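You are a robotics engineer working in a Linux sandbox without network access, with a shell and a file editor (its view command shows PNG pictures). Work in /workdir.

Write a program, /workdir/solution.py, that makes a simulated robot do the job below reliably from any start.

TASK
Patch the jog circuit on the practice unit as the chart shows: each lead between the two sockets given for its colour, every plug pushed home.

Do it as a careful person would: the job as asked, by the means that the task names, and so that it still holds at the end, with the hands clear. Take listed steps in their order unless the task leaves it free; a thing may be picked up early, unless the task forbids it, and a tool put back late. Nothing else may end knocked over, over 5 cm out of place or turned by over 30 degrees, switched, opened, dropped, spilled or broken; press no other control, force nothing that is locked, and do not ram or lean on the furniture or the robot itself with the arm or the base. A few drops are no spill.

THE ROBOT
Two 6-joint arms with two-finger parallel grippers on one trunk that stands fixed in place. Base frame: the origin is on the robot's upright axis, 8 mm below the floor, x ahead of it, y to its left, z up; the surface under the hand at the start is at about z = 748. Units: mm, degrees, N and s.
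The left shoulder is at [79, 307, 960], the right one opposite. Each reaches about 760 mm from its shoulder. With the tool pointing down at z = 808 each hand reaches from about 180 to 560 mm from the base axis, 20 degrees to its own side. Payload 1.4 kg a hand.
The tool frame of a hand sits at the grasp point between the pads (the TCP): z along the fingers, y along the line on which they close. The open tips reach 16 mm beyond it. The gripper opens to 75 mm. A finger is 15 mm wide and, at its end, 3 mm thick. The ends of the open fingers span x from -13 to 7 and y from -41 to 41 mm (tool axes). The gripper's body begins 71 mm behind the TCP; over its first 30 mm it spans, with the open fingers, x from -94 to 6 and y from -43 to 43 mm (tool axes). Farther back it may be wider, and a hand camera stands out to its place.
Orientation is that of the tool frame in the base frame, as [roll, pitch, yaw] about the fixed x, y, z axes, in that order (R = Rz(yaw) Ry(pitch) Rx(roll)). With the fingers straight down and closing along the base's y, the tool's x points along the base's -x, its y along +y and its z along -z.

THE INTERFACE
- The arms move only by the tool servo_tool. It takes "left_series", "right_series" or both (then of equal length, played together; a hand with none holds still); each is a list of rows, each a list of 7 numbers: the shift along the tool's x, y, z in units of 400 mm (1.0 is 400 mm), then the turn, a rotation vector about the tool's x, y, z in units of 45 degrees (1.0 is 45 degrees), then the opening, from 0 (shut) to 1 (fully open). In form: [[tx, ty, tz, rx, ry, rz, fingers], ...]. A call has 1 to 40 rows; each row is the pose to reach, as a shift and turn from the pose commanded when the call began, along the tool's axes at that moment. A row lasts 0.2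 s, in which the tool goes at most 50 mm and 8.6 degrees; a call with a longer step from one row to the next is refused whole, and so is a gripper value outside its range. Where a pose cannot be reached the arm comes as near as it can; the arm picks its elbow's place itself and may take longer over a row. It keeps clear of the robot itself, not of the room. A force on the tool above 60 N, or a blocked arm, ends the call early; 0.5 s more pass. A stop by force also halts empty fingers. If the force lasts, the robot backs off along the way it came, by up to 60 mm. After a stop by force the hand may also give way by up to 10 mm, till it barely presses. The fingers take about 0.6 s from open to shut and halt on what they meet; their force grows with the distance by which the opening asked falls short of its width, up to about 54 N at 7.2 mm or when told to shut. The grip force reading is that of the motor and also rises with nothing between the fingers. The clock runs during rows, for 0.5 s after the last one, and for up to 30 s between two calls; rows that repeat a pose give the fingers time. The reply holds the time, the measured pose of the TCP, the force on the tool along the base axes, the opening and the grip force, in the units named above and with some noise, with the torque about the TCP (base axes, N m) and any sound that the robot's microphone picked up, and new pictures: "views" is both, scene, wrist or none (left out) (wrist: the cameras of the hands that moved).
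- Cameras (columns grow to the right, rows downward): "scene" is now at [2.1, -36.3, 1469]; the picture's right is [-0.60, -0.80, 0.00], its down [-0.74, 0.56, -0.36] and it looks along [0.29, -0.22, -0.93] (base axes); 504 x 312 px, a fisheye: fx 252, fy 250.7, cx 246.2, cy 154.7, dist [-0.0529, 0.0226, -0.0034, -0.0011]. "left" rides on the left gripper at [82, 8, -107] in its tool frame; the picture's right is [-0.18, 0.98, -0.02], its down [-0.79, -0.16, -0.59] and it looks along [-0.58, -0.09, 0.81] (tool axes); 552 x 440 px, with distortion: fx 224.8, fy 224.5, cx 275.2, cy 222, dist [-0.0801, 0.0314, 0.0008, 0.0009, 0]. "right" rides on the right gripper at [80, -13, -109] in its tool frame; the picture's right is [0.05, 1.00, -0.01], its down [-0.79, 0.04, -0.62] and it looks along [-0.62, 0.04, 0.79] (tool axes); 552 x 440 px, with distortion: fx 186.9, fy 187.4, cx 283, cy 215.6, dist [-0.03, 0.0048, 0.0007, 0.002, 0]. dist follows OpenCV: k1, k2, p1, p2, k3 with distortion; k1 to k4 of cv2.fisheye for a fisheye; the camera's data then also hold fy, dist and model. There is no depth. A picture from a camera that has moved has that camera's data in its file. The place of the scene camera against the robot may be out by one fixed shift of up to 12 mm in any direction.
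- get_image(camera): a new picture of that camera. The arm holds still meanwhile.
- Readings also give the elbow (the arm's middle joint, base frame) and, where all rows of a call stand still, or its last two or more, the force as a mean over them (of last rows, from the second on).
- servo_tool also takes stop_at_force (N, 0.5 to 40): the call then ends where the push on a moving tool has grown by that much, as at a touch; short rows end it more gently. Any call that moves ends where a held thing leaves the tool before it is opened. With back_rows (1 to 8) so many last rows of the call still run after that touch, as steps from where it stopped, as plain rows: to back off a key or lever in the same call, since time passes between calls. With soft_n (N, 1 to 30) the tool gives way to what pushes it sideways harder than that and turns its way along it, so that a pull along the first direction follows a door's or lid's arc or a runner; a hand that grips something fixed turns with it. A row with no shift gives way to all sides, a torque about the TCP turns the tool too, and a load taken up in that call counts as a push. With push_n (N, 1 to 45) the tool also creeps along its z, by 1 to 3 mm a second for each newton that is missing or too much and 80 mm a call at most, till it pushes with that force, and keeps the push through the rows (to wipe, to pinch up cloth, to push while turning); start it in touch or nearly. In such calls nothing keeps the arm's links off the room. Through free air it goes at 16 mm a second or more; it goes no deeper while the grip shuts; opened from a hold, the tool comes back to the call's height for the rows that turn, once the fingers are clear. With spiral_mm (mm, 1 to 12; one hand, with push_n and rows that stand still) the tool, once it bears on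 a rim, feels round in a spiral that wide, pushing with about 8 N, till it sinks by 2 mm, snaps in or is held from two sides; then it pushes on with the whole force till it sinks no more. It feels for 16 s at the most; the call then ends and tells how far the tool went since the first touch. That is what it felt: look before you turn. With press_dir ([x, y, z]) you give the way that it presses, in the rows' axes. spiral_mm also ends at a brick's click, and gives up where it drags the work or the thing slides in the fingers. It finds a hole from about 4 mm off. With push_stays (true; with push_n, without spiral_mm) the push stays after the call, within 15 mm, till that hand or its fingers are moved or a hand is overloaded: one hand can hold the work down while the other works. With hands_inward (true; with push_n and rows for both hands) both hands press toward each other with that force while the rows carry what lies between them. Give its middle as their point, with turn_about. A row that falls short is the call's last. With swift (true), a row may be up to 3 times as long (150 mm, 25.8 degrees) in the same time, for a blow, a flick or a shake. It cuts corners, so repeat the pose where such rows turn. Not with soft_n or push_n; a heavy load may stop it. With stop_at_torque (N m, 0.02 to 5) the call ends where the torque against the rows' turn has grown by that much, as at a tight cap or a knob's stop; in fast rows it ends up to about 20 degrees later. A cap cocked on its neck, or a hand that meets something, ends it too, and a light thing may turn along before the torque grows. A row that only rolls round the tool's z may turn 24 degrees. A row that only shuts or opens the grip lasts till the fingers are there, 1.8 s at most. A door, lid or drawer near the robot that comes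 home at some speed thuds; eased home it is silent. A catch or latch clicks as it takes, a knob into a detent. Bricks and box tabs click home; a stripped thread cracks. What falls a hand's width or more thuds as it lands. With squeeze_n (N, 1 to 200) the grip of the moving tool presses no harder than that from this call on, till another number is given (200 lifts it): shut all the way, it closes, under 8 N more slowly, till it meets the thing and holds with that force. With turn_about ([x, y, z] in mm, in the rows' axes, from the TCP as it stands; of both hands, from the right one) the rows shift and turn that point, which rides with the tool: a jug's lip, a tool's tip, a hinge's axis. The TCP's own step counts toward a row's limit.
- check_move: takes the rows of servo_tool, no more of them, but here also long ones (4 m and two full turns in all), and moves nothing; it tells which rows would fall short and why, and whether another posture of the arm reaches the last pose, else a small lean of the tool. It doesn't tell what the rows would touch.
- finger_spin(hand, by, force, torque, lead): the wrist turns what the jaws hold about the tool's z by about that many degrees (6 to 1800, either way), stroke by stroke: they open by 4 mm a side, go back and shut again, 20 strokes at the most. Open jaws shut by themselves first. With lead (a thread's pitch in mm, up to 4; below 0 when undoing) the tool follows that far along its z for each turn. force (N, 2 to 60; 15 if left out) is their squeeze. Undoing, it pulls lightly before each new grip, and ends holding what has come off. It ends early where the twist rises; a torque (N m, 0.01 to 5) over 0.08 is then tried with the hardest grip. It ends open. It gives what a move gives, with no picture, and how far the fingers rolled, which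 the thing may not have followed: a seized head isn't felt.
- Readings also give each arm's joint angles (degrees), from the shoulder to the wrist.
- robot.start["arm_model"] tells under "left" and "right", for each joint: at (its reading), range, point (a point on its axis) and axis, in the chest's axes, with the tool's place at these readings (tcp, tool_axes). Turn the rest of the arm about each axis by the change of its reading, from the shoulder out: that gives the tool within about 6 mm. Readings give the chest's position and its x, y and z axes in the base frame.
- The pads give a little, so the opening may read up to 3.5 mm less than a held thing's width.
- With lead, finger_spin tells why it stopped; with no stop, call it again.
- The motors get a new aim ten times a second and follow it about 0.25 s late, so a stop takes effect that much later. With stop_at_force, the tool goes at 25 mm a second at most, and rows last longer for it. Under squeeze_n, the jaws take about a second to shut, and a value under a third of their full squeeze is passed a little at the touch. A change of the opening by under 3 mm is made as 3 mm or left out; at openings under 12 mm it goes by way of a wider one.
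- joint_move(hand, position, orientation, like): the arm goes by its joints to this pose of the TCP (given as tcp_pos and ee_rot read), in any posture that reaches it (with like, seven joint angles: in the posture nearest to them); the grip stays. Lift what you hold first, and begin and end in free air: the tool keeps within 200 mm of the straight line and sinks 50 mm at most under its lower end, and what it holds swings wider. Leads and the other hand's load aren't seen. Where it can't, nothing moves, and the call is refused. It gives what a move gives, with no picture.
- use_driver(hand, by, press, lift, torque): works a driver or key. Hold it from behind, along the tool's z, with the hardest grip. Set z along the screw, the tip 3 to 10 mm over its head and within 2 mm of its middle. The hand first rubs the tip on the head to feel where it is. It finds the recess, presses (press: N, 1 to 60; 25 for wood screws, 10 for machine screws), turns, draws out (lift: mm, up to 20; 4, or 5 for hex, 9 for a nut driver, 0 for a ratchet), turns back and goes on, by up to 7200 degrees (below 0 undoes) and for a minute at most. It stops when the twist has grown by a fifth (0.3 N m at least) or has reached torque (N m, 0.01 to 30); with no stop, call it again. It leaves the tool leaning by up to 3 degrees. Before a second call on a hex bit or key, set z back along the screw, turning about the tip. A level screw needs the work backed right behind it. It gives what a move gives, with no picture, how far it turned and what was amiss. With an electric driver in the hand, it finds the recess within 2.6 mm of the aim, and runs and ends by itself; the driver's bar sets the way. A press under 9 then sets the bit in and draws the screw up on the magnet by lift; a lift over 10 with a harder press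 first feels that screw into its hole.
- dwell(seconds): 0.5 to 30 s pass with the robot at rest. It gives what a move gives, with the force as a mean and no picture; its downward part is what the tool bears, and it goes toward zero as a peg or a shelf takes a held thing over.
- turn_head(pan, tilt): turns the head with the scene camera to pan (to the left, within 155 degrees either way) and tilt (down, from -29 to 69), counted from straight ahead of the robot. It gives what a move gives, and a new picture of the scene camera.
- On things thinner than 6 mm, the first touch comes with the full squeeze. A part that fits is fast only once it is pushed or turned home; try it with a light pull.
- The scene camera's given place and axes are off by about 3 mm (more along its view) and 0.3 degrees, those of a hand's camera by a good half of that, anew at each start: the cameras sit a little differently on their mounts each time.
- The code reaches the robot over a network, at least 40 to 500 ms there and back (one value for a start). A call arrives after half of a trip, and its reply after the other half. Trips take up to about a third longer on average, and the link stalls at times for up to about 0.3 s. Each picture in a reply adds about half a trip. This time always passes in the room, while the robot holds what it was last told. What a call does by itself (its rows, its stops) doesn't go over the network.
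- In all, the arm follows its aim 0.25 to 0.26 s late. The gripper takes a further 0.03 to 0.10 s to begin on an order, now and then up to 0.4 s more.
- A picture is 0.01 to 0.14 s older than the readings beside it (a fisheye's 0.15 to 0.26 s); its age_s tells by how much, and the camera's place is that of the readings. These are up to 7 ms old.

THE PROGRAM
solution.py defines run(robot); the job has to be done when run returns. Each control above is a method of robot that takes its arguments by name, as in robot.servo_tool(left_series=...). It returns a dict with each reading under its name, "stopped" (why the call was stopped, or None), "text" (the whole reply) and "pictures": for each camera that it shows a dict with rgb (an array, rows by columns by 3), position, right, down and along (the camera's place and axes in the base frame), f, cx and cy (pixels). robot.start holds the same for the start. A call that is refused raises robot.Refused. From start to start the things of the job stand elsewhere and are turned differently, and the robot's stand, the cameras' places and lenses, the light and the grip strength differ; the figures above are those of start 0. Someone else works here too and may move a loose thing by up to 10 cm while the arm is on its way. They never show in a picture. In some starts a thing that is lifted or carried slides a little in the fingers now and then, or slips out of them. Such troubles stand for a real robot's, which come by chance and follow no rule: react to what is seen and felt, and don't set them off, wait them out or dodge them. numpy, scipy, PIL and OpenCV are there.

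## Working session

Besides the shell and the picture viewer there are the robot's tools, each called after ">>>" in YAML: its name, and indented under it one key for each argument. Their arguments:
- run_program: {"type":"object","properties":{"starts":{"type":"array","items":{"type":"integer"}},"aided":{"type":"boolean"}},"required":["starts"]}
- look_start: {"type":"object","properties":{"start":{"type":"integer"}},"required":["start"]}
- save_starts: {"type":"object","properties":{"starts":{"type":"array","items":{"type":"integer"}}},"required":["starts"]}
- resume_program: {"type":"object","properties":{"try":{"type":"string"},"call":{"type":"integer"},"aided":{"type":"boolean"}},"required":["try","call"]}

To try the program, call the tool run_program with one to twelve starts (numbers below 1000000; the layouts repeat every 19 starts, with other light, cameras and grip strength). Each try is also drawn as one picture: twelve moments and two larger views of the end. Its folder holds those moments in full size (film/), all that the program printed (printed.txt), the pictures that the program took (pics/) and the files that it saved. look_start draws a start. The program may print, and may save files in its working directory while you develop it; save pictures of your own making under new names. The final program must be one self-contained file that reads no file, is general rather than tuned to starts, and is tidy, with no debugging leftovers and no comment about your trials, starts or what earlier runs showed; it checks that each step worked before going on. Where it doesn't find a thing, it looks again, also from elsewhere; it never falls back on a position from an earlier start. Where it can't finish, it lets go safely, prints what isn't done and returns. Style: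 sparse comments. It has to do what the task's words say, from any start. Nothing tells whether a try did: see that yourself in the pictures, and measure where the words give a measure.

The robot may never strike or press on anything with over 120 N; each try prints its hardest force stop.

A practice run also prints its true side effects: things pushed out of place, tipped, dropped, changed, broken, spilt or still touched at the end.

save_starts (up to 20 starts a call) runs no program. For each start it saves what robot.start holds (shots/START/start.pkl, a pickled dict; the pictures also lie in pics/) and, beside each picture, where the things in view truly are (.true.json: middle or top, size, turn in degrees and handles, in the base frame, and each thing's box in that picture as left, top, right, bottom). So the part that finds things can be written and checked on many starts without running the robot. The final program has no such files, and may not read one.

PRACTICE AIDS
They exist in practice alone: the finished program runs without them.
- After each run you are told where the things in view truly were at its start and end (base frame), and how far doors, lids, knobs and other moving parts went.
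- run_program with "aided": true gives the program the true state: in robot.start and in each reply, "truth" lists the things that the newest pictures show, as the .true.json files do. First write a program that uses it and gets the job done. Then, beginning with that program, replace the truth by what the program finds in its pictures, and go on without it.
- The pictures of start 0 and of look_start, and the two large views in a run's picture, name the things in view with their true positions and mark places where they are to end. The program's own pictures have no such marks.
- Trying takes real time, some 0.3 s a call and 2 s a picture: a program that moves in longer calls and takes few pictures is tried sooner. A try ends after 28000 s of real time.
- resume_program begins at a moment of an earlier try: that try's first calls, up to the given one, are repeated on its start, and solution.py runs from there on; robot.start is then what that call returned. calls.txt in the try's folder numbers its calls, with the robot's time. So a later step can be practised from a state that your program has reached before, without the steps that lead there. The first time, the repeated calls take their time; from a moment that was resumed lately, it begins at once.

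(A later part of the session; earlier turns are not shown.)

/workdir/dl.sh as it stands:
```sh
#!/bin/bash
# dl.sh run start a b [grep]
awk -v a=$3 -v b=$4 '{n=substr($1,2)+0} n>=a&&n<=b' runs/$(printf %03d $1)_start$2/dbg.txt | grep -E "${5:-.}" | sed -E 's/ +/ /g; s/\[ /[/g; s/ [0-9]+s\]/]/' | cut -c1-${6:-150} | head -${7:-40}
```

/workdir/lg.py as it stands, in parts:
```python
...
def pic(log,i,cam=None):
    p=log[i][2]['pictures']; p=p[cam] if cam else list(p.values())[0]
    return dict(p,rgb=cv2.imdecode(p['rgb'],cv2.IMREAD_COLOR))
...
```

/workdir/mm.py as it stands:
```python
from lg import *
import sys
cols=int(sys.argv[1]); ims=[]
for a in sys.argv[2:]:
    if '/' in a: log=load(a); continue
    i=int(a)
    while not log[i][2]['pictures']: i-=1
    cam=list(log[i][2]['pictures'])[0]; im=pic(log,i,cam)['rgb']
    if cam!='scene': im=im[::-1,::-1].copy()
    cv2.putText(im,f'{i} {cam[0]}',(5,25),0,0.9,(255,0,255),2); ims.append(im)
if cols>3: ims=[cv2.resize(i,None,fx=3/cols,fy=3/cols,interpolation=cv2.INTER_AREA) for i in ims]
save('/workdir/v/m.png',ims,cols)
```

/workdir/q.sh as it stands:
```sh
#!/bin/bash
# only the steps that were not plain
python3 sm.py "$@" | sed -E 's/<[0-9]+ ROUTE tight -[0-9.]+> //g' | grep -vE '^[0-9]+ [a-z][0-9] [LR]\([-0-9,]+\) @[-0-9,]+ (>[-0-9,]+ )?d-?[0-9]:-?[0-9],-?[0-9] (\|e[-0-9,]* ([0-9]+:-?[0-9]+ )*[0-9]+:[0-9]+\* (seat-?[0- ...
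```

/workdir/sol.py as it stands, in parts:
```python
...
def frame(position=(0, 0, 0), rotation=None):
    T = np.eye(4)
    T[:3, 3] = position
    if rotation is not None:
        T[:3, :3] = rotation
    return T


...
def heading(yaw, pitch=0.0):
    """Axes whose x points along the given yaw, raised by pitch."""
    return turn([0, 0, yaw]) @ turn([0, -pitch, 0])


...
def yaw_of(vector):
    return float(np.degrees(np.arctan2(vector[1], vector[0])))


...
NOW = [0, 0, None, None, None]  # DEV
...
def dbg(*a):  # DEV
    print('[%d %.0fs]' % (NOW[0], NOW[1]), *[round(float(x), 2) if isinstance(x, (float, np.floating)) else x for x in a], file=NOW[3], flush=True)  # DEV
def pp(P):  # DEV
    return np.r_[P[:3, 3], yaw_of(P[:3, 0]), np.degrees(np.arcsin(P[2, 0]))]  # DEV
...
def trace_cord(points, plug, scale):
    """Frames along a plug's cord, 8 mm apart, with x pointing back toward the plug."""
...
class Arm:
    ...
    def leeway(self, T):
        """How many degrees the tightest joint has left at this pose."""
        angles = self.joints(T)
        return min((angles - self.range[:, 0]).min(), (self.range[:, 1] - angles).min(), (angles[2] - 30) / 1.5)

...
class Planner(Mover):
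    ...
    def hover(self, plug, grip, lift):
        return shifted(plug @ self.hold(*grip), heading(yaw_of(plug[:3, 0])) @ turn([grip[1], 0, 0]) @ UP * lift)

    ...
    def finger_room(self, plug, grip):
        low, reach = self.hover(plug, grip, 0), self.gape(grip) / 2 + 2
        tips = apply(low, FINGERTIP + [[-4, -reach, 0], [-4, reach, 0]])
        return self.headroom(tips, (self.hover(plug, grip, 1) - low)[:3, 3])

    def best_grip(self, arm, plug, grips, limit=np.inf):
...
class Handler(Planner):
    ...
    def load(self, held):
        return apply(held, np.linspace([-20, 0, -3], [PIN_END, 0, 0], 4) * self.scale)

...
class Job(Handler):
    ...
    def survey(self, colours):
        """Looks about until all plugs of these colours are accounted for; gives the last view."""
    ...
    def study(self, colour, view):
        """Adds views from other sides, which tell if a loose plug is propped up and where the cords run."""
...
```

>>> run_program:
  starts: [8,9,10,11,12,14,15,17,3,18]
  aided: true

```text
start 8: the program ran to its end; ended at 924 s after 409 calls; force stops 0; side effects: none; picture: runs/037_start8/film.png
truly, at the start (base frame, mm): red practice lead middle [704.0, 293.0, 746.0]; yellow practice lead middle [417.0, 180.0, 746.0]; yellow practice plug middle [433.0, 311.0, 750.0], turned -18.0 degrees; yellow practice plug middle [481.0, 296.0, 750.0], turned -18.0 degrees; green practice lead middle [678.0, -298.0, 746.0]; blue practice lead middle [469.0, -113.0, 746.0]; blue practice plug middle [411.0, -231.0, 750.0], turned -16.0 degrees; blue practice plug middle [459.0, -245.0, 750.0], turned -16.0 degrees; red coil middle [274.0, -639.0, 768.0], turned 156.0 degrees; folded blue work t-shirt middle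 [612.0, 581.0, 772.0], turned -90.0 degrees; folded blue work t-shirt middle [620.0, 572.0, 752.0], turned -93.0 degrees
truly, at the end (base frame, mm): red practice lead middle [411.0, 107.0, 776.0]; red practice plug middle [509.0, -12.0, 797.0], turned -91.0 degrees; yellow practice lead middle [468.0, -39.0, 777.0]; yellow practice plug middle [510.0, -51.0, 797.0], turned -91.0 degrees; yellow practice plug middle [509.0, -90.0, 797.0], turned -91.0 degrees; green practice lead middle [420.0, 10.0, 778.0]; green practice plug middle [511.0, 144.0, 797.0], turned 88.0 degrees; green practice plug middle [508.0, -129.0, 797.0], turned 89.0 degrees; blue practice lead middle [459.0, 95.0, 769.0]; blue practice plug middle [511.0, 105.0, 797.0], turned 89.0 degrees; red coil middle [274.0, -639.0, 768.0], turned 156.0 degrees; folded blue work t-shirt middle [612.0, 581.0, 772.0], turned -90.0 degrees
truly, parts that move: practice stop button slides from 0 (shut) to 3 (open) mm: -0 at the start, -0 to -0 on the way, -0 at the end; practice start button slides from 0 (shut) to 3 (open) mm: -0 at the start, -0 to -0 on the way, -0 at the end
[0, 1, 2, 3, 6, 7, 8, 9] 0
All eight plugs are home.

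start 9: the program ran to its end; ended at 1180 s after 425 calls; force stops 0; side effects: none; picture: runs/037_start9/film.png
truly, at the start (base frame, mm): red practice lead middle [573.0, 357.0, 742.0]; red practice plug middle [448.0, 311.0, 746.0], turned 99.0 degrees; red practice plug middle [439.0, 361.0, 746.0], turned 99.0 degrees; yellow practice lead middle [367.0, 104.0, 742.0]; yellow practice plug middle [401.0, 233.0, 746.0], turned -22.0 degrees; yellow practice plug middle [446.0, 212.0, 746.0], turned -24.0 degrees; green practice lead middle [636.0, -214.0, 742.0]; green practice plug middle [504.0, -195.0, 746.0], turned -87.0 degrees; green practice plug middle [506.0, -244.0, 746.0], turned -87.0 degrees; blue practice lead middle [397.0, -12.0, 742.0]; blue practice plug middle [348.0, -136.0, 746.0], turned -8.0 degrees; blue practice plug middle [398.0, -145.0, 746.0], turned -7.0 degrees; red coil middle [126.0, -607.0, 766.0], turned 144.0 degrees; folded blue work t-shirt middle [604.0, 587.0, 768.0], turned -94.0 degrees; folded blue work t-shirt middle [611.0, 578.0, 749.0], turned -96.0 degrees
truly, at the end (base frame, mm): red practice lead middle [397.0, 133.0, 776.0]; red practice plug middle [477.0, 0.0, 795.0], turned -98.0 degrees; yellow practice lead middle [365.0, -11.0, 761.0]; yellow practice plug middle [471.0, -40.0, 795.0], turned -97.0 degrees; yellow practice plug middle [467.0, -81.0, 795.0], turned -98.0 degrees; green practice lead middle [389.0, 33.0, 780.0]; green practice plug middle [499.0, 161.0, 795.0], turned 82.0 degrees; green practice plug middle [462.0, -121.0, 795.0], turned 82.0 degrees; blue practice lead middle [390.0, 161.0, 766.0]; blue practice plug middle [493.0, 121.0, 795.0],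 turned 82.0 degrees; red coil middle [126.0, -607.0, 766.0], turned 144.0 degrees; folded blue work t-shirt middle [604.0, 587.0, 768.0], turned -94.0 degrees
truly, parts that move: practice stop button slides from 0 (shut) to 3 (open) mm: -0 at the start, -0 to -0 on the way, -0 at the end; practice start button slides from 0 (shut) to 3 (open) mm: -0 at the start, -0 to -0 on the way, -0 at the end
[0, 1, 2, 3, 6, 7, 8, 9] 0
All eight plugs are home.

start 10: the program ran to its end; ended at 914 s after 407 calls; force stops 0; side effects: none; picture: runs/037_start10/film.png
truly, at the start (base frame, mm): red practice lead middle [656.0, 300.0, 734.0]; red practice plug middle [563.0, 211.0, 737.0], turned 124.0 degrees; red practice plug middle [534.0, 253.0, 737.0], turned 124.0 degrees; yellow practice lead middle [446.0, 98.0, 734.0]; yellow practice plug middle [428.0, 227.0, 737.0], turned -3.0 degrees; yellow practice plug middle [478.0, 224.0, 737.0], turned -3.0 degrees; green practice lead middle [711.0, -267.0, 734.0]; blue practice lead middle [438.0, -176.0, 734.0]; blue practice plug middle [424.0, -304.0, 737.0], turned 5.0 degrees; blue practice plug middle [473.0, -300.0, 737.0], turned 5.0 degrees; red coil middle [212.0, -638.0, 759.0], turned 151.0 degrees; folded blue work t-shirt middle [601.0, 512.0, 760.0], turned -90.0 degrees; folded blue work t-shirt middle [609.0, 503.0, 741.0], turned -93.0 degrees
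truly, at the end (base frame, mm): red practice lead middle [390.0, 18.0, 756.0]; red practice plug middle [491.0, -84.0, 780.0], turned -88.0 degrees; red practice plug middle [483.0, 128.0, 780.0], turned -87.0 degrees; yellow practice lead middle [454.0, -109.0, 753.0]; yellow practice plug middle [493.0, -120.0, 780.0], turned -88.0 degrees; yellow practice plug middle [495.0, -155.0, 780.0], turned -88.0 degrees; green practice lead middle [392.0, -68.0, 761.0]; green practice plug middle [485.0, 57.0, 779.0], turned 92.0 degrees; green practice plug middle [495.0, -190.0, 780.0], turned 92.0 degrees; blue practice lead middle [445.0, 20.0, 748.0]; blue practice plug middle [486.0, 22.0, 780.0], turned 92.0 degrees; blue practice plug middle [485.0, 93.0, 780.0], turned 92.0 degrees; red coil middle [212.0, -638.0, 759.0], turned 151.0 degrees; folded blue work t-shirt middle [601.0, 512.0, 760.0], turned -90.0 degrees; folded blue work t-shirt middle [609.0, 503.0, 741.0], turned -93.0 degrees
truly, parts that move: practice start button slides from 0 (shut) to 3 (open) mm: -0 at the start, -0 to -0 on the way, -0 at the end; practice stop button slides from 0 (shut) to 3 (open) mm: -0 at the start, -0 to -0 on the way, -0 at the end
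[0, 1, 2, 3, 6, 7, 8, 9] 0
All eight plugs are home.

start 11: the program ran to its end; ended at 774 s after 367 calls; force stops 0; side effects: none; picture: runs/037_start11/film.png
truly, at the start (base frame, mm): red practice lead middle [599.0, 376.0, 737.0]; red practice plug middle [476.0, 330.0, 741.0], turned 100.0 degrees; red practice plug middle [468.0, 380.0, 741.0], turned 100.0 degrees; yellow practice lead middle [388.0, 191.0, 738.0]; yellow practice plug middle [361.0, 321.0, 741.0], turned 0.0 degrees; yellow practice plug middle [412.0, 319.0, 741.0], turned 1.0 degrees; green practice lead middle [604.0, -254.0, 737.0]; green practice plug middle [484.0, -202.0, 741.0], turned -102.0 degrees; green practice plug middle [473.0, -251.0, 741.0], turned -102.0 degrees; blue practice lead middle [382.0, 63.0, 738.0]; blue practice plug middle [363.0, -69.0, 741.0], turned 5.0 degrees; blue practice plug middle [414.0, -62.0, 741.0], turned 1.0 degrees; practice start button middle [527.0, -85.0, 833.0], slid to -0.0 (shut 0.0, open 3.0); practice stop button middle [534.0, -11.0, 833.0], slid to -0.0 (shut 0.0, open 3.0); practice unit middle [527.0, 65.0, 793.0], turned -96.0 degrees
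truly, at the end (base frame, mm): red practice lead middle [372.0, 137.0, 765.0]; red practice plug middle [454.0, 16.0, 786.0], turned -96.0 degrees; yellow practice lead middle [373.0, 28.0, 766.0]; yellow practice plug middle [450.0, -21.0, 786.0], turned -96.0 degrees; yellow practice plug middle [445.0, -57.0, 786.0], turned -97.0 degrees; green practice lead middle [362.0, 45.0, 769.0]; green practice plug middle [469.0, 164.0, 786.0], turned 84.0 degrees; green practice plug middle [443.0, -94.0, 786.0], turned 84.0 degrees; blue practice lead middle [381.0, 114.0, 766.0]; blue practice plug middle [466.0, 127.0, 785.0], turned 84.0 degrees; blue practice plug middle [473.0, 200.0, 786.0], turned 85.0 degrees; red coil middle [227.0, -560.0, 761.0], turned -176.0 degrees; folded blue work t-shirt middle [538.0, 591.0, 764.0], turned -88.0 degrees; folded blue work t-shirt middle [546.0, 583.0, 744.0], turned -91.0 degrees
truly, parts that move: practice start button slides from 0 (shut) to 3 (open) mm: -0 at the start, -0 to -0 on the way, -0 at the end; practice stop button slides from 0 (shut) to 3 (open) mm: -0 at the start, -0 to -0 on the way, -0 at the end
[0, 1, 2, 3, 6, 7, 8, 9] 0
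All eight plugs are home.

start 12: the program ran to its end; ended at 1128 s after 496 calls; force stops 0; side effects: none; picture: runs/037_start12/film.png
truly, at the start (base frame, mm): red practice lead middle [696.0, 457.0, 748.0]; red practice plug middle [574.0, 405.0, 752.0], turned 102.0 degrees; red practice plug middle [563.0, 453.0, 752.0], turned 102.0 degrees; yellow practice lead middle [414.0, 247.0, 748.0]; yellow practice plug middle [419.0, 381.0, 752.0], turned -13.0 degrees; yellow practice plug middle [467.0, 370.0, 752.0], turned -13.0 degrees; green practice lead middle [641.0, -156.0, 748.0]; green practice plug middle [512.0, -124.0, 752.0], turned -93.0 degrees; green practice plug middle [509.0, -174.0, 752.0], turned -93.0 degrees; blue practice lead middle [457.0, 122.0, 748.0]; blue practice plug middle [414.0, -5.0, 752.0], turned -8.0 degrees; blue practice plug middle [464.0, -12.0, 752.0], turned -8.0 degrees; red coil middle [212.0, -475.0, 772.0], turned 106.0 degrees; practice unit middle [579.0, 137.0, 809.0], turned -96.0 degrees; practice stop button middle [586.0, 55.0, 852.0], slid to -0.0 (shut 0.0, open 3.0); practice start button middle [577.0, -25.0, 852.0], slid to -0.0 (shut 0.0, open 3.0)
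truly, at the end (base frame, mm): red practice lead middle [415.0, 211.0, 777.0]; red practice plug middle [499.0, 85.0, 801.0], turned -96.0 degrees; yellow practice lead middle [372.0, 36.0, 767.0]; yellow practice plug middle [494.0, 45.0, 801.0], turned -96.0 degrees; yellow practice plug middle [490.0, 5.0, 801.0], turned -96.0 degrees; green practice lead middle [458.0, 119.0, 791.0]; green practice plug middle [485.0, -35.0, 801.0], turned -97.0 degrees; green practice plug middle [517.0, 245.0, 801.0], turned 82.0 degrees; blue practice lead middle [473.0, 237.0, 771.0]; blue practice plug middle [512.0, 205.0, 801.0], turned 83.0 degrees; red coil middle [212.0, -475.0, 772.0], turned 106.0 degrees
truly, parts that move: practice stop button slides from 0 (shut) to 3 (open) mm: -0 at the start, -0 to -0 on the way, -0 at the end; practice start button slides from 0 (shut) to 3 (open) mm: -0 at the start, -0 to -0 on the way, -0 at the end
[0, 1, 2, 3, 6, 7, 8, 9] 1
All eight plugs are home.

start 14: the program ran to its end; ended at 960 s after 382 calls; force stops 0; side effects: none; picture: runs/037_start14/film.png
truly, at the start (base frame, mm): red practice lead middle [653.0, 188.0, 744.0]; red practice plug middle [522.0, 185.0, 747.0], turned 77.0 degrees; red practice plug middle [533.0, 234.0, 747.0], turned 77.0 degrees; yellow practice lead middle [444.0, 55.0, 744.0]; yellow practice plug middle [392.0, 175.0, 747.0], turned 13.0 degrees; yellow practice plug middle [441.0, 186.0, 747.0], turned 13.0 degrees; green practice lead middle [617.0, -429.0, 744.0]; green practice plug middle [524.0, -337.0, 747.0], turned -123.0 degrees; green practice plug middle [497.0, -379.0, 747.0], turned -123.0 degrees; blue practice lead middle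 [402.0, -132.0, 744.0]; blue practice plug middle [412.0, -262.0, 747.0], turned 15.0 degrees; blue practice plug middle [460.0, -248.0, 747.0], turned 15.0 degrees; practice stop button middle [581.0, -152.0, 838.0], slid to -0.0 (shut 0.0, open 3.0); practice start button middle [588.0, -225.0, 838.0], slid to -0.0 (shut 0.0, open 3.0); practice unit middle [560.0, -81.0, 799.0], turned -85.0 degrees; folded blue work t-shirt middle [580.0, 456.0, 770.0], turned -89.0 degrees
truly, at the end (base frame, mm): red practice lead middle [394.0, -40.0, 768.0]; red practice plug middle [499.0, -142.0, 791.0], turned -85.0 degrees; red practice plug middle [478.0, 76.0, 791.0], turned -84.0 degrees; yellow practice lead middle [391.0, -199.0, 756.0]; yellow practice plug middle [502.0, -178.0, 791.0], turned -84.0 degrees; yellow practice plug middle [505.0, -214.0, 791.0], turned 95.0 degrees; green practice lead middle [403.0, -133.0, 776.0]; green practice plug middle [484.0, 3.0, 791.0], turned 96.0 degrees; green practice plug middle [509.0, -251.0, 791.0], turned 95.0 degrees; blue practice lead middle [385.0, -41.0, 759.0]; blue practice plug middle [488.0, -33.0, 791.0], turned 95.0 degrees; blue practice plug middle [481.0, 39.0, 791.0], turned 96.0 degrees; red coil middle [195.0, -732.0, 768.0], turned -167.0 degrees; folded blue work t-shirt middle [580.0, 456.0, 770.0], turned -89.0 degrees; folded blue work t-shirt middle [588.0, 448.0, 750.0], turned -92.0 degrees
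truly, parts that move: practice stop button slides from 0 (shut) to 3 (open) mm: -0 at the start, -0 to -0 on the way, -0 at the end; practice start button slides from 0 (shut) to 3 (open) mm: -0 at the start, -0 to -0 on the way, -0 at the end
[0, 1, 2, 3, 6, 7, 8, 9] 0
All eight plugs are home.

start 15: the program ran to its end; ended at 688 s after 346 calls; force stops 0; side effects: none; picture: runs/037_start15/film.png
truly, at the start (base frame, mm): red practice lead middle [691.0, 115.0, 744.0]; red practice plug middle [557.0, 122.0, 748.0], turned 76.0 degrees; red practice plug middle [569.0, 171.0, 748.0], turned 76.0 degrees; yellow practice lead middle [371.0, -16.0, 746.0]; yellow practice plug middle [383.0, 117.0, 748.0], turned -16.0 degrees; yellow practice plug middle [431.0, 103.0, 748.0], turned -16.0 degrees; green practice lead middle [525.0, -435.0, 744.0]; green practice plug middle [395.0, -403.0, 748.0], turned -93.0 degrees; green practice plug middle [392.0, -452.0, 748.0], turned -93.0 degrees; blue practice lead middle [380.0, -168.0, 745.0]; blue practice plug middle [339.0, -295.0, 748.0], turned -7.0 degrees; blue practice plug middle [389.0, -303.0, 748.0], turned -7.0 degrees; practice stop button middle [560.0, -231.0, 850.0], slid to -0.0 (shut 0.0, open 3.0); practice start button middle [566.0, -312.0, 850.0], slid to -0.0 (shut 0.0, open 3.0); practice unit middle [538.0, -151.0, 806.0], turned -86.0 degrees; folded blue work t-shirt middle [572.0, 391.0, 770.0], turned -93.0 degrees
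truly, at the end (base frame, mm): red practice lead middle [363.0, -102.0, 777.0]; red practice plug middle [467.0, -217.0, 797.0], turned -86.0 degrees; yellow practice lead middle [381.0, -217.0, 776.0]; yellow practice plug middle [471.0, -258.0, 797.0], turned -86.0 degrees; yellow practice plug middle [473.0, -298.0, 797.0], turned 93.0 degrees; green practice lead middle [378.0, -202.0, 778.0]; green practice plug middle [457.0, -54.0, 797.0], turned 94.0 degrees; green practice plug middle [476.0, -339.0, 797.0], turned 93.0 degrees; blue practice lead middle [373.0, -83.0, 768.0]; blue practice plug middle [460.0, -95.0, 797.0], turned 94.0 degrees; red coil middle [140.0, -736.0, 767.0], turned 133.0 degrees; practice start button middle [566.0, -312.0, 850.0], slid to -0.0 (shut 0.0, open 3.0); folded blue work t-shirt middle [572.0, 391.0, 770.0], turned -93.0 degrees; folded blue work t-shirt middle [580.0, 382.0, 751.0], turned -95.0 degrees; practice stop button middle [560.0, -231.0, 850.0], slid to -0.0 (shut 0.0, open 3.0)
truly, parts that move: practice stop button slides from 0 (shut) to 3 (open) mm: -0 at the start, -0 to -0 on the way, -0 at the end; practice start button slides from 0 (shut) to 3 (open) mm: -0 at the start, -0 to -0 on the way, -0 at the end
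[0, 1, 2, 3, 6, 7, 8, 9] 0
All eight plugs are home.

start 17: the program ran to its end; ended at 1286 s after 525 calls; force stops 0; side effects: none; picture: runs/037_start17/film.png
truly, at the start (base frame, mm): red practice lead middle [593.0, 372.0, 739.0]; red practice plug middle [465.0, 348.0, 743.0], turned 90.0 degrees; red practice plug middle [466.0, 398.0, 743.0], turned 90.0 degrees; yellow practice lead middle [366.0, 196.0, 739.0]; yellow practice plug middle [339.0, 324.0, 743.0], turned 1.0 degrees; yellow practice plug middle [389.0, 324.0, 743.0], turned 1.0 degrees; green practice lead middle [586.0, -142.0, 739.0]; green practice plug middle [458.0, -173.0, 743.0], turned -62.0 degrees; green practice plug middle [482.0, -217.0, 743.0], turned -62.0 degrees; blue practice lead middle [354.0, 11.0, 739.0]; blue practice plug middle [378.0, -117.0, 743.0], turned 21.0 degrees; blue practice plug middle [424.0, -99.0, 743.0], turned 21.0 degrees; practice unit middle [524.0, 78.0, 794.0], turned -78.0 degrees; practice stop button middle [553.0, 10.0, 833.0], slid to -0.0 (shut 0.0, open 3.0); practice start button middle [568.0, -62.0, 833.0], slid to -0.0 (shut 0.0, open 3.0)
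truly, at the end (base frame, mm): red practice lead middle [354.0, 99.0, 765.0]; red practice plug middle [471.0, 11.0, 787.0], turned -78.0 degrees; red practice plug middle [424.0, 225.0, 787.0], turned -77.0 degrees; yellow practice lead middle [367.0, -50.0, 758.0]; yellow practice plug middle [479.0, -25.0, 787.0], turned -78.0 degrees; yellow practice plug middle [486.0, -60.0, 787.0], turned 102.0 degrees; green practice lead middle [362.0, 7.0, 768.0]; green practice plug middle [494.0, -96.0, 786.0], turned 102.0 degrees; green practice plug middle [440.0, 154.0, 787.0], turned 103.0 degrees; blue practice lead middle [337.0, 118.0, 748.0]; blue practice plug middle [448.0, 118.0, 787.0], turned 102.0 degrees; blue practice plug middle [432.0, 189.0, 787.0], turned 103.0 degrees; red coil middle [215.0, -602.0, 761.0], turned -169.0 degrees; folded blue work t-shirt middle [531.0, 623.0, 766.0], turned -88.0 degrees; folded blue work t-shirt middle [539.0, 614.0, 746.0], turned -91.0 degrees
truly, parts that move: practice stop button slides from 0 (shut) to 3 (open) mm: -0 at the start, -0 to -0 on the way, -0 at the end; practice start button slides from 0 (shut) to 3 (open) mm: -0 at the start, -0 to -0 on the way, -0 at the end
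[0, 1, 2, 3, 6, 7, 8, 9] 1
All eight plugs are home.

start 3: the program ran to its end; ended at 936 s after 401 calls; force stops 0; side effects: none; picture: runs/037_start3/film.png
truly, at the start (base frame, mm): red practice lead middle [589.0, 452.0, 735.0]; red practice plug middle [470.0, 396.0, 739.0], turned 106.0 degrees; red practice plug middle [456.0, 444.0, 739.0], turned 106.0 degrees; yellow practice lead middle [397.0, 232.0, 735.0]; yellow practice plug middle [361.0, 360.0, 739.0], turned 5.0 degrees; yellow practice plug middle [411.0, 364.0, 739.0], turned 5.0 degrees; green practice lead middle [650.0, -199.0, 735.0]; green practice plug middle [530.0, -142.0, 739.0], turned -104.0 degrees; green practice plug middle [517.0, -191.0, 739.0], turned -104.0 degrees; blue practice lead middle [384.0, 41.0, 735.0]; blue practice plug middle [345.0, -86.0, 739.0], turned -6.0 degrees; blue practice plug middle [395.0, -91.0, 739.0], turned -6.0 degrees; red coil middle [206.0, -489.0, 758.0], turned -177.0 degrees; practice unit middle [515.0, 123.0, 794.0], turned -90.0 degrees; practice stop button middle [530.0, 44.0, 836.0], slid to -0.0 (shut 0.0, open 3.0); practice start button middle [530.0, -34.0, 836.0], slid to -0.0 (shut 0.0, open 3.0)
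truly, at the end (base frame, mm): red practice lead middle [345.0, 182.0, 766.0]; red practice plug middle [443.0, 64.0, 786.0], turned -91.0 degrees; yellow practice lead middle [401.0, 71.0, 761.0]; yellow practice plug middle [441.0, 25.0, 786.0], turned -90.0 degrees; yellow practice plug middle [442.0, -15.0, 786.0], turned -90.0 degrees; green practice lead middle [347.0, 89.0, 769.0]; green practice plug middle [441.0, 221.0, 785.0], turned 90.0 degrees; green practice plug middle [442.0, -54.0, 786.0], turned 89.0 degrees; blue practice lead middle [383.0, 182.0, 754.0]; blue practice plug middle [442.0, 182.0, 786.0], turned 90.0 degrees; blue practice plug middle [442.0, 260.0, 786.0], turned 90.0 degrees; red coil middle [206.0, -489.0, 758.0], turned -177.0 degrees; folded blue work t-shirt middle [554.0, 650.0, 761.0], turned -91.0 degrees; folded blue work t-shirt middle [561.0, 641.0, 741.0], turned -94.0 degrees
truly, parts that move: practice stop button slides from 0 (shut) to 3 (open) mm: -0 at the start, -0 to -0 on the way, -0 at the end; practice start button slides from 0 (shut) to 3 (open) mm: -0 at the start, -0 to -0 on the way, -0 at the end
[0, 1, 2, 3, 6, 7, 8, 9] 0
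All eight plugs are home.

start 18: the program ran to its end; ended at 1224 s after 551 calls; force stops 1, the hardest at 60 N; side effects: none; picture: runs/037_start18/film.png
truly, at the start (base frame, mm): red practice lead middle [656.0, -237.0, 739.0]; red practice plug middle [574.0, -135.0, 742.0], turned 28.0 degrees; red practice plug middle [618.0, -111.0, 742.0], turned 28.0 degrees; yellow practice lead middle [312.0, -160.0, 726.0]; yellow practice plug middle [434.0, -114.0, 742.0], turned -83.0 degrees; yellow practice plug middle [440.0, -163.0, 742.0], turned -84.0 degrees; green practice lead middle [307.0, -602.0, 739.0]; green practice plug middle [215.0, -503.0, 742.0], turned -113.0 degrees; green practice plug middle [195.0, -549.0, 742.0], turned -113.0 degrees; blue practice lead middle [262.0, -280.0, 739.0]; blue practice plug middle [181.0, -384.0, 742.0], turned -27.0 degrees; blue practice plug middle [226.0, -407.0, 742.0], turned -27.0 degrees; practice stop button middle [404.0, -469.0, 837.0], slid to -0.0 (shut 0.0, open 3.0); practice start button middle [356.0, -528.0, 837.0], slid to -0.0 (shut 0.0, open 3.0); practice unit middle [440.0, -400.0, 796.0], turned -129.0 degrees; wiring chart middle [580.0, -551.0, 866.0], turned -134.0 degrees
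truly, at the end (base frame, mm): red practice lead middle [415.0, -302.0, 796.0]; red practice plug middle [492.0, -224.0, 788.0], turned -128.0 degrees; red practice plug middle [349.0, -400.0, 788.0], turned 51.0 degrees; yellow practice lead middle [214.0, -373.0, 760.0]; yellow practice plug middle [326.0, -430.0, 788.0], turned -129.0 degrees; yellow practice plug middle [301.0, -459.0, 788.0], turned -129.0 degrees; green practice lead middle [289.0, -327.0, 771.0]; green practice plug middle [445.0, -282.0, 788.0], turned 50.0 degrees; green practice plug middle [278.0, -489.0, 788.0], turned 50.0 degrees; blue practice lead middle [355.0, -207.0, 759.0]; blue practice plug middle [469.0, -253.0, 788.0], turned 51.0 degrees; blue practice plug middle [422.0, -312.0, 788.0], turned 51.0 degrees; practice start button middle [356.0, -528.0, 837.0], slid to -0.0 (shut 0.0, open 3.0); practice stop button middle [404.0, -469.0, 837.0], slid to -0.0 (shut 0.0, open 3.0); practice unit middle [440.0, -401.0, 796.0], turned -129.0 degrees; wiring chart middle [580.0, -551.0, 866.0], turned -134.0 degrees
truly, parts that move: practice stop button slides from 0 (shut) to 3 (open) mm: -0 at the start, -0 to -0 on the way, -0 at the end; practice start button slides from 0 (shut) to 3 (open) mm: -0 at the start, -0 to -0 on the way, -0 at the end
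[0, 1, 2, 3, 6, 7, 8, 9] 3
All eight plugs are home.
```

```bash
cd /workdir && ./q.sh 37
```

```text
== 037_start10
196 r0 L(31,0,14,0) @-76,226,-125 d-1:0,1 |e-1,2,1 12:-2 |e-2,2,0 12:5 15:10* seat-0.3 
316 g9 R(31,0,0,0) @-71,-235,95 d-1:0,-2 |e-1,0,0 12:-0 |e-1,0,0 12:5 16:12* seat0.5 
== 037_start11
173 r0 L(31,0,27,0) @-85,224,-113 d-2:0,0 |e-5,2,1 12:-6 |e-5,2,2 12:7* seat0.5 
217 r6 L(0,0,155,6) @-20,157,-47 >-61,202,-47 <217 NOTE draw [-19.  83.]> 
== 037_start12
269 g9 L(28,26,158,0) @40,-316,-176 >-95,0,75 d2:-1,1 <307 NOTE raised [ 14. -25.]> <307 NOTE raised [12. -2.]> 
336 g9 R(31,0,-14,0) @-66,-204,140 d-1:-1,0 |e1,0,-8 12:0 |e1,1,-8 12:1 |e1,0,-8 12:10 15:14* seat0.9 
402 g2 L(28,0,180,0) @-72,3,129 >-70,240,-60 d-0:-3,0 <423 the lead in the left hand is caught> 
431 g2 L(42,-13,180,0) @-57,-10,131 >-70,240,105 d1:-1,0 <457 NOTE raised [ 17. -32.]> 
== 037_start14
120 y8 R(31,0,-27,0) @-26,247,82 d-2:2,-2 |e-4,1,1 12:-4 |e-4,1,1 12:5 14:10* seat0.5 
== 037_start15
== 037_start17
84 y7 L(31,0,0,0) @-74,271,80 d-2:3,-1 |e0,1,-2 12:1 |e1,1,-1 11:13* seat1.0 
329 g2 None(None) @-32,-167,37 seat-0.1 <330 NOTE haul -210 2 4> 
330 g9 R(31,'again') @-16,-164,0 <348 heard: pop']> <349 NOTE pulled 16> |e-2,-1,-1 |e-2,-2,-1 12:8 14:11* seat-0.2 <395 NOTE raised [  9. -14.]> 
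395 g9 R(37,16,27,0) @-29,-168,-28 d3:-2,1 |e-3,0,-2 |e-2,0,-1 12:-2 |e-3,0,-3 12:-1 |e-2,0,-5 12:-0 |e-2,1,-5 12:1 |e-1,0,-6 12:1 |e-2,0,-8 12:1 <479 the green plug doesn't find its socket> 
== 037_start18
70 b1 R(31,0,0,0) @-68,-138,-58 d-0:0,0 <77 force on tool passed its lim> <settle> |e-2,1,0 12:7 14:11* seat-0.2 <settle> 
185 r0 R(31,-16,-27,0) @25,334,156 <190 something is in the way at the red plug> 
244 r6 R(37,0,-14,0) @-24,380,108 d0:-2,2 <266 the lead in the right hand is caught> 
275 r6 R(31,0,0,0) @-28,370,52 d-1:-2,0 |e-2,2,0 12:-2 |e-2,2,0 12:-2 |e-3,2,-1 12:-2 |e-3,2,0 12:-3 |e-3,2,0 12:-2 |e-3,3,0 12:-2 |e-3,2,-1 12:-2 <369 the red plug doesn't find its socket> 
== 037_start3
234 r6 L(0,0,155,6) @-48,179,-48 >-74,207,-47 <234 NOTE draw [25. 81.]> 
== 037_start8
60 y8 L(37,0,-14,0) @-53,169,92 d-1:4,-1 d-1:-1,1 |e0,1,-2 12:9 15:14* seat0.7 
== 037_start9
95 b3 L(31,0,0,0) @-120,-204,-91 d1:-4,0 d1:-3,-1 |e-2,0,0 12:7 15:13* seat0.5 
244 r6 L(0,0,155,6) @-59,199,-38 >-90,223,-38 <244 NOTE draw [ 7. 50.]> 
```

```bash
cd /workdir && ./dl.sh 37 18 72 79 'near|fit|down|REPLY|shut' 200; ./dl.sh 37 17 325 330 'study|PLAN' 150; ./dl.sh 37 18 296 312 'in hand|press' 150 9; python3 mm.py 3 37/18 76 302 37/17 326 329 420 37/12 307
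```

```text
[72] fit [-67.9 -138.8 6. -57.9 -0.3] err [0 0 0 0 0] 0.91 1.0
[76] fit [-68.8 -138.9 5.6 -58.2 -0.3] err [-1 0 0 0 0] 0.87 1.0
[76] down -0.35 [-2.8 3.1 15.5] [-0.5 -0.1 -0. ]
[77] REPLY ['stopped in row 1 (right hand): the force on the tool passed its limit at 60 N (the readings are from after the stop); the commanded pose is now the measured one']
[77] shut 11.2 [-2.7 2.9 17. ]
[329] study 4 4 [-36. -170.4 5.9 34.9 0.1] 0.77 err [0 0 0 1 0]
[329] PLAN green 2 [330, None] [-32.3 -166.7 5.8 37.3 0. ]
[330] PLAN green 9 [0] right (31, 'again') [-16.4 -164.2 49.7 0. 0. ] False
[298] in hand [-0.3 0.7 -0.5 -0. 0.2 7. ] 0.66 [-49.9 -54.5 72.9 0.2 -0.1] err [-3 2 0 -1 -3] 11.2
[301] press 0 -2.61 [3.7 0.5 -3. ] [0.2 1.2 0.4] True 0.25 [5.2 0.2 -1.4] False err [-2 2 0 -3 -4]
[302] press 5 -2.58 [3.8 -0. -2.6] [0.1 1.4 0.3] True 0.54 [4.7 -2.7 3.1] False err [-3 3 0 -3 -4]
[303] press 9 -2.38 [4. -0.3 -1.5] [0.4 2. 0.7] True 0.26 [11.3 -1.3 -3. ] False err [-3 2 0 -5 -5]
[304] press 11 -2.36 [4. -0.1 -2.5] [0.2 2. 0.8] True 0.21 [11.4 -0.9 -7.2] False err [-3 3 0 -5 -5]
[305] press 12 -2.41 [3.9 -0.1 -2.4] [0.4 1.8 0.7] True 0.37 [12.7 -0.2 -4.3] False err [-3 2 0 -4 -5]
[306] press -2 -5.12 [1.2 12.7 3.2] [-3.9 2.6 0.1] True -0.07 [-2.2 0.4 0.6] False err [-3 2 0 -2 -4]
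[308] in hand [-0. 0.5 -0. -0. 0.2 6.9] 0.68 [-48.2 -49.9 56.7 -0.1 -0. ] err [-3 2 0 0 -3] 11.2
[311] press 0 -2.62 [3.8 0.3 -1.7] [0.4 1.3 0.2] True 0.5 [4.1 0.2 -1.1] False err [-2 2 0 -3 -4]
```

View /workdir/v/m.png

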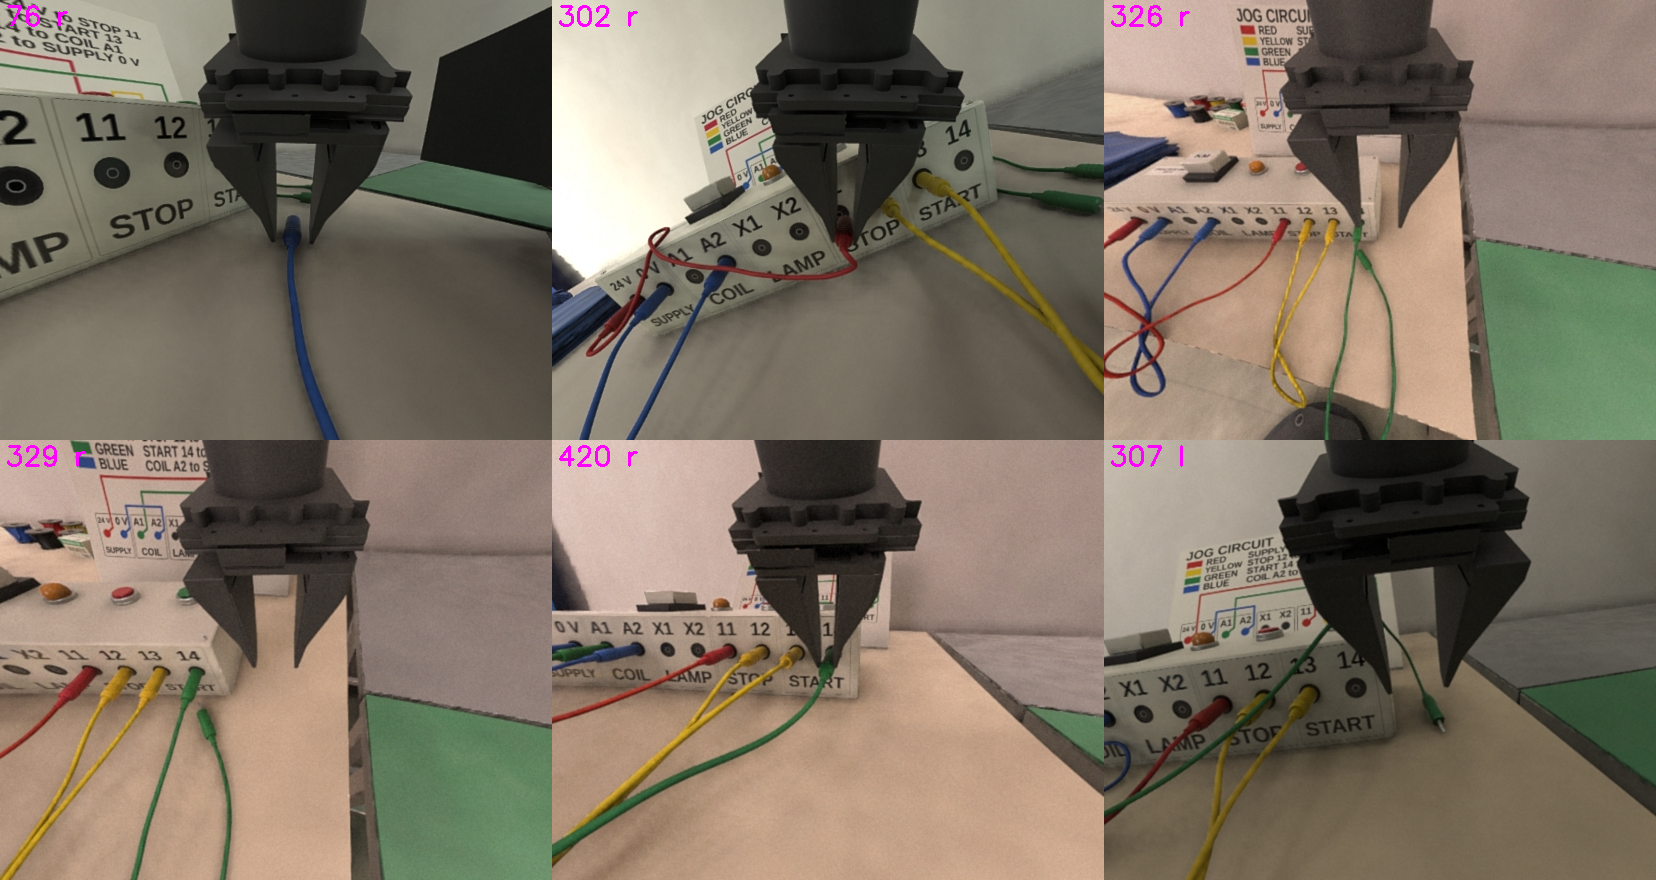

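```bash
cd /workdir && cat > t37.py <<'E'
import sys,re,glob,numpy as np
np.set_printoptions(precision=1,suppress=True,linewidth=150)
def nums(s): return [float(x) for x in re.findall(r'-?\d+\.?\d*',s)]
R=[]
for run in sys.argv[1:]:
  for d in sorted(glob.glob(f'runs/{int(run):03d}_start*')):
    for l in open(d+'/dbg.txt'):
        if 'PLAN' in l: n=0; again='again' in l
        if 'in hand' in l: ih=nums(re.findall(r'\[([^\]]*)\]',l)[1])
        m=re.match(r'\[(\d+) \d+s\] press (\S+) (\S+) \[(.*?)\] \[(.*?)\] (\w+) (\S+) \[(.*?)\] (\w+) err (.*)',l)
        if not m or again: continue
        f=float(m[2])
        if f==0:
            n+=1
            if n==1: R.append([0,0,*nums(m[4])[1:],ih[1],ih[2],ih[5],*(nums(m[10]) or [0]*5)]); d0=float(m[3])
            if n==2: R[-1][0]=1
        if n==1 and f==9: R[-1][1]=float(m[3])-d0
R=np.array(R); print('miss adv sy sz ihy ihz ihyaw ex ey ez eyaw pitch')
H=R[R[:,0]==0]; print(len(H)); print(np.percentile(H,[0,10,50,90,100],axis=0)); print(R[R[:,0]==1])
print('corr ihyaw-ey',np.corrcoef(R[:,6],R[:,8])[0,1].round(2))
E
python3 t37.py 37; cat > mini.py <<'E'
from lg import *
from sol import *
import sol
def job(a,k):
    log=load(a); run,st=a.split('/'); S=pickle.load(open(f'runs/{int(run):03d}_start{st}/states.pkl','rb')); k=max(x for x in S if x<=k)
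    class Rob:
        start=pickle.load(open('shots/0/start.pkl','rb')); Refused=KeyError; i=k
        def __getattr__(self,n):
            def f(**kw):
                Rob.i+=1; r=dict(log[Rob.i][2]); r['pictures']={c:pic(log,Rob.i,c) for c in r['pictures']}; NOW[0]=Rob.i; return r
            return f
    j=Job(Rob()); d=pickle.loads(S[k])
    for s,x in d.pop('arms').items(): j.arms[s].__dict__.update(x)
    d['workers']=[j.arms[s] for s in d['workers']]; j.__dict__.update(d); return j
E
cat > t38.py <<'E'
from mini import *
sol.dbg=lambda *a:None
j=job('37/17',328); v=j.survey(['green']); j.study('green',v); p=j.loose['green'][0]
c=trace_cord(j.tails,p,j.scale); print(len(j.tails),len(c),[pp(f)[:3].round() for f in c[::3]])
for f in c[::3]:
    h=frame([*f[:2,3],6],heading(yaw_of(f[:,0]))); print([j.best_grip(a,h,j.CORD_GRIPS) for a in j.workers],round(j.finger_room(h,(0,0,0,6))),[round(a.leeway(j.hover(h,(0,0,0,6),0))) for a in j.workers])
E
python3 t38.py | cut -c1-200
```

```text
miss adv sy sz ihy ihz ihyaw ex ey ez eyaw pitch
74
[[ 0.   0.1 -2.2 -1.6 -1.3 -1.8 -9.2 -4.  -2.  -5.  -5.  -5. ]
 [ 0.   0.4 -1.3 -1.1 -0.6 -0.6 -1.1 -3.  -1.  -2.  -1.   0. ]
 [ 0.   5.2  0.  -0.2  0.2 -0.2 -0.  -1.   0.   0.   0.   0. ]
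 [ 0.   8.3  1.1  0.9  0.9  0.5  0.9  1.   1.   0.   1.   1. ]
 [ 0.  14.1  2.5  3.5  1.5  1.7  7.1  3.   2.   1.   3.   3. ]]
[[ 1.   0.1 -1.7 -0.4  0.6  0.3  0.6 -1.   2.   1.   1.   0. ]
 [ 1.   0.1  0.3 -1.5 -0.8 -0.  -0.8 -1.   0.   0.  -1.   0. ]
 [ 1.   0.  -0.1 -3.5  0.9 -0.1 -0.1 -5.   2.   1.   0.  -2. ]
 [ 1.   0.2  1.   1.7 -0.  -6.5  4.   1.   0.  -8.  -1.  -5. ]
 [ 1.   0.1 -0.7 -3.4 -0.2  0.  -1.8 -4.   1.   1.  -4.  -2. ]
 [ 1.   1.1 -0.9 -0.5  1.1 -0.7  1.   0.   1.  -2.   2.   0. ]
 [ 1.   0.1  0.1 -4.3 -0.2 -0.2 -4.8 -3.   0.  -2.   1.  10. ]
 [ 1.   0.2  0.5 -3.   0.7 -0.5  7.  -2.   2.   0.  -3.  -4. ]]
corr ihyaw-ey 0.35
10522 0 []
```

```bash
cd /workdir && ls && wc -l src/* && cat build.py && cat ed.py
```

```text
ba_poses.pkl
build.py
cal.pkl
cap.py
devtail.py
dl.sh
e1.py
e10.py
e11.py
e12.py
e2.py
e3.py
e4.py
e5.py
e6.py
e7.py
e8.py
e9.py
ed.py
faceT.npy
face_ba.py
lay.py
lettering.txt
lg.py
mini.py
mm.py
mont.py
multi.py
p1.py
p2.py
p3.py
p4.py
p5.py
pics
prof.py
q.sh
replay.py
rp.py
runs
shots
sl.py
sm.py
sol.py
solution.py
src
src_v1
src_v2
src_v3
src_v4
src_v5
start0
t1.py
t10.py
t11.py
t12.py
t13.py
t14.py
t15.py
t16.py
t17.py
t18.py
t19.py
t2.py
t20.py
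t21.py
t22.py
t23.py
t24.py
t25.py
t26.py
t27.py
t28.py
t29.py
t3.py
t30.py
t31.py
t32.py
t33.py
t34.py
t35.py
t36.py
t37.py
t38.py
t4.py
t5.py
t6.py
t7.py
t8.py
t9.py
u.py
v
views8.pkl
  177 src/10_base.py
   13 src/15_dev.py
  142 src/20_face.py
  171 src/25_plug.py
   31 src/27_chart.py
  133 src/30_arm.py
  136 src/40_cell.py
  214 src/45_mover.py
  201 src/50_plan.py
  294 src/55_hands.py
  288 src/60_job.py
 1800 total
import glob,sys,re
mode=sys.argv[1] if len(sys.argv)>1 else 'dev'
s=''.join(open(f).read() for f in sorted(glob.glob('src/[0-9]*.py'))).replace('@LETTERING@',open('lettering.txt').read())
open('sol.py','w').write(s)
if mode=='final': s=''.join(l for l in s.splitlines(True) if not l.rstrip().endswith('# DEV')).rstrip()+'\n'
elif mode=='lib': sys.exit()
else:
    if '/' in mode:
        import pickle,base64
        run,st=mode.split('/'); S=pickle.load(open(f'runs/{int(run):03d}_start{st}/states.pkl','rb')); k=max(k for k in S if k<=int(sys.argv[2])); print('resume at',k)
        s+='\nSTATE = %r\n'%base64.b64encode(S[k])+('STEPS = %s\n'%sys.argv[3] if len(sys.argv)>3 else '')
        if len(sys.argv)>4: s+=open(sys.argv[4]).read()
    elif mode!='dev': s+=open(mode).read()
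    s+=open('devtail.py').read()
open('solution.py','w').write(s)
def sub(f,a,b):
    import glob
    f=glob.glob(f'/workdir/src/{f}*')[0]
    s=open(f).read(); assert s.count(a)==1,(f,s.count(a),a); open(f,'w').write(s.replace(a,b))
def func(f,name,new):
    import glob,re
    f=glob.glob(f'/workdir/src/{f}*')[0]
    L=open(f).read().split('\n')
    I=[i for i,l in enumerate(L) if re.match(r'\s*(def|class) %s\b'%name,l)]; assert len(I)==1,(name,I)
    i=I[0]; ind=len(L[i])-len(L[i].lstrip()); j=i+1
    while j<len(L) and (not L[j].strip() or len(L[j])-len(L[j].lstrip())>ind): j+=1
    k=j
    while not L[k-1].strip(): k-=1
    L[i:(k if new.strip() else j)]=new.strip('\n').split('\n') if new.strip() else []
    open(f,'w').write('\n'.join(L))
```

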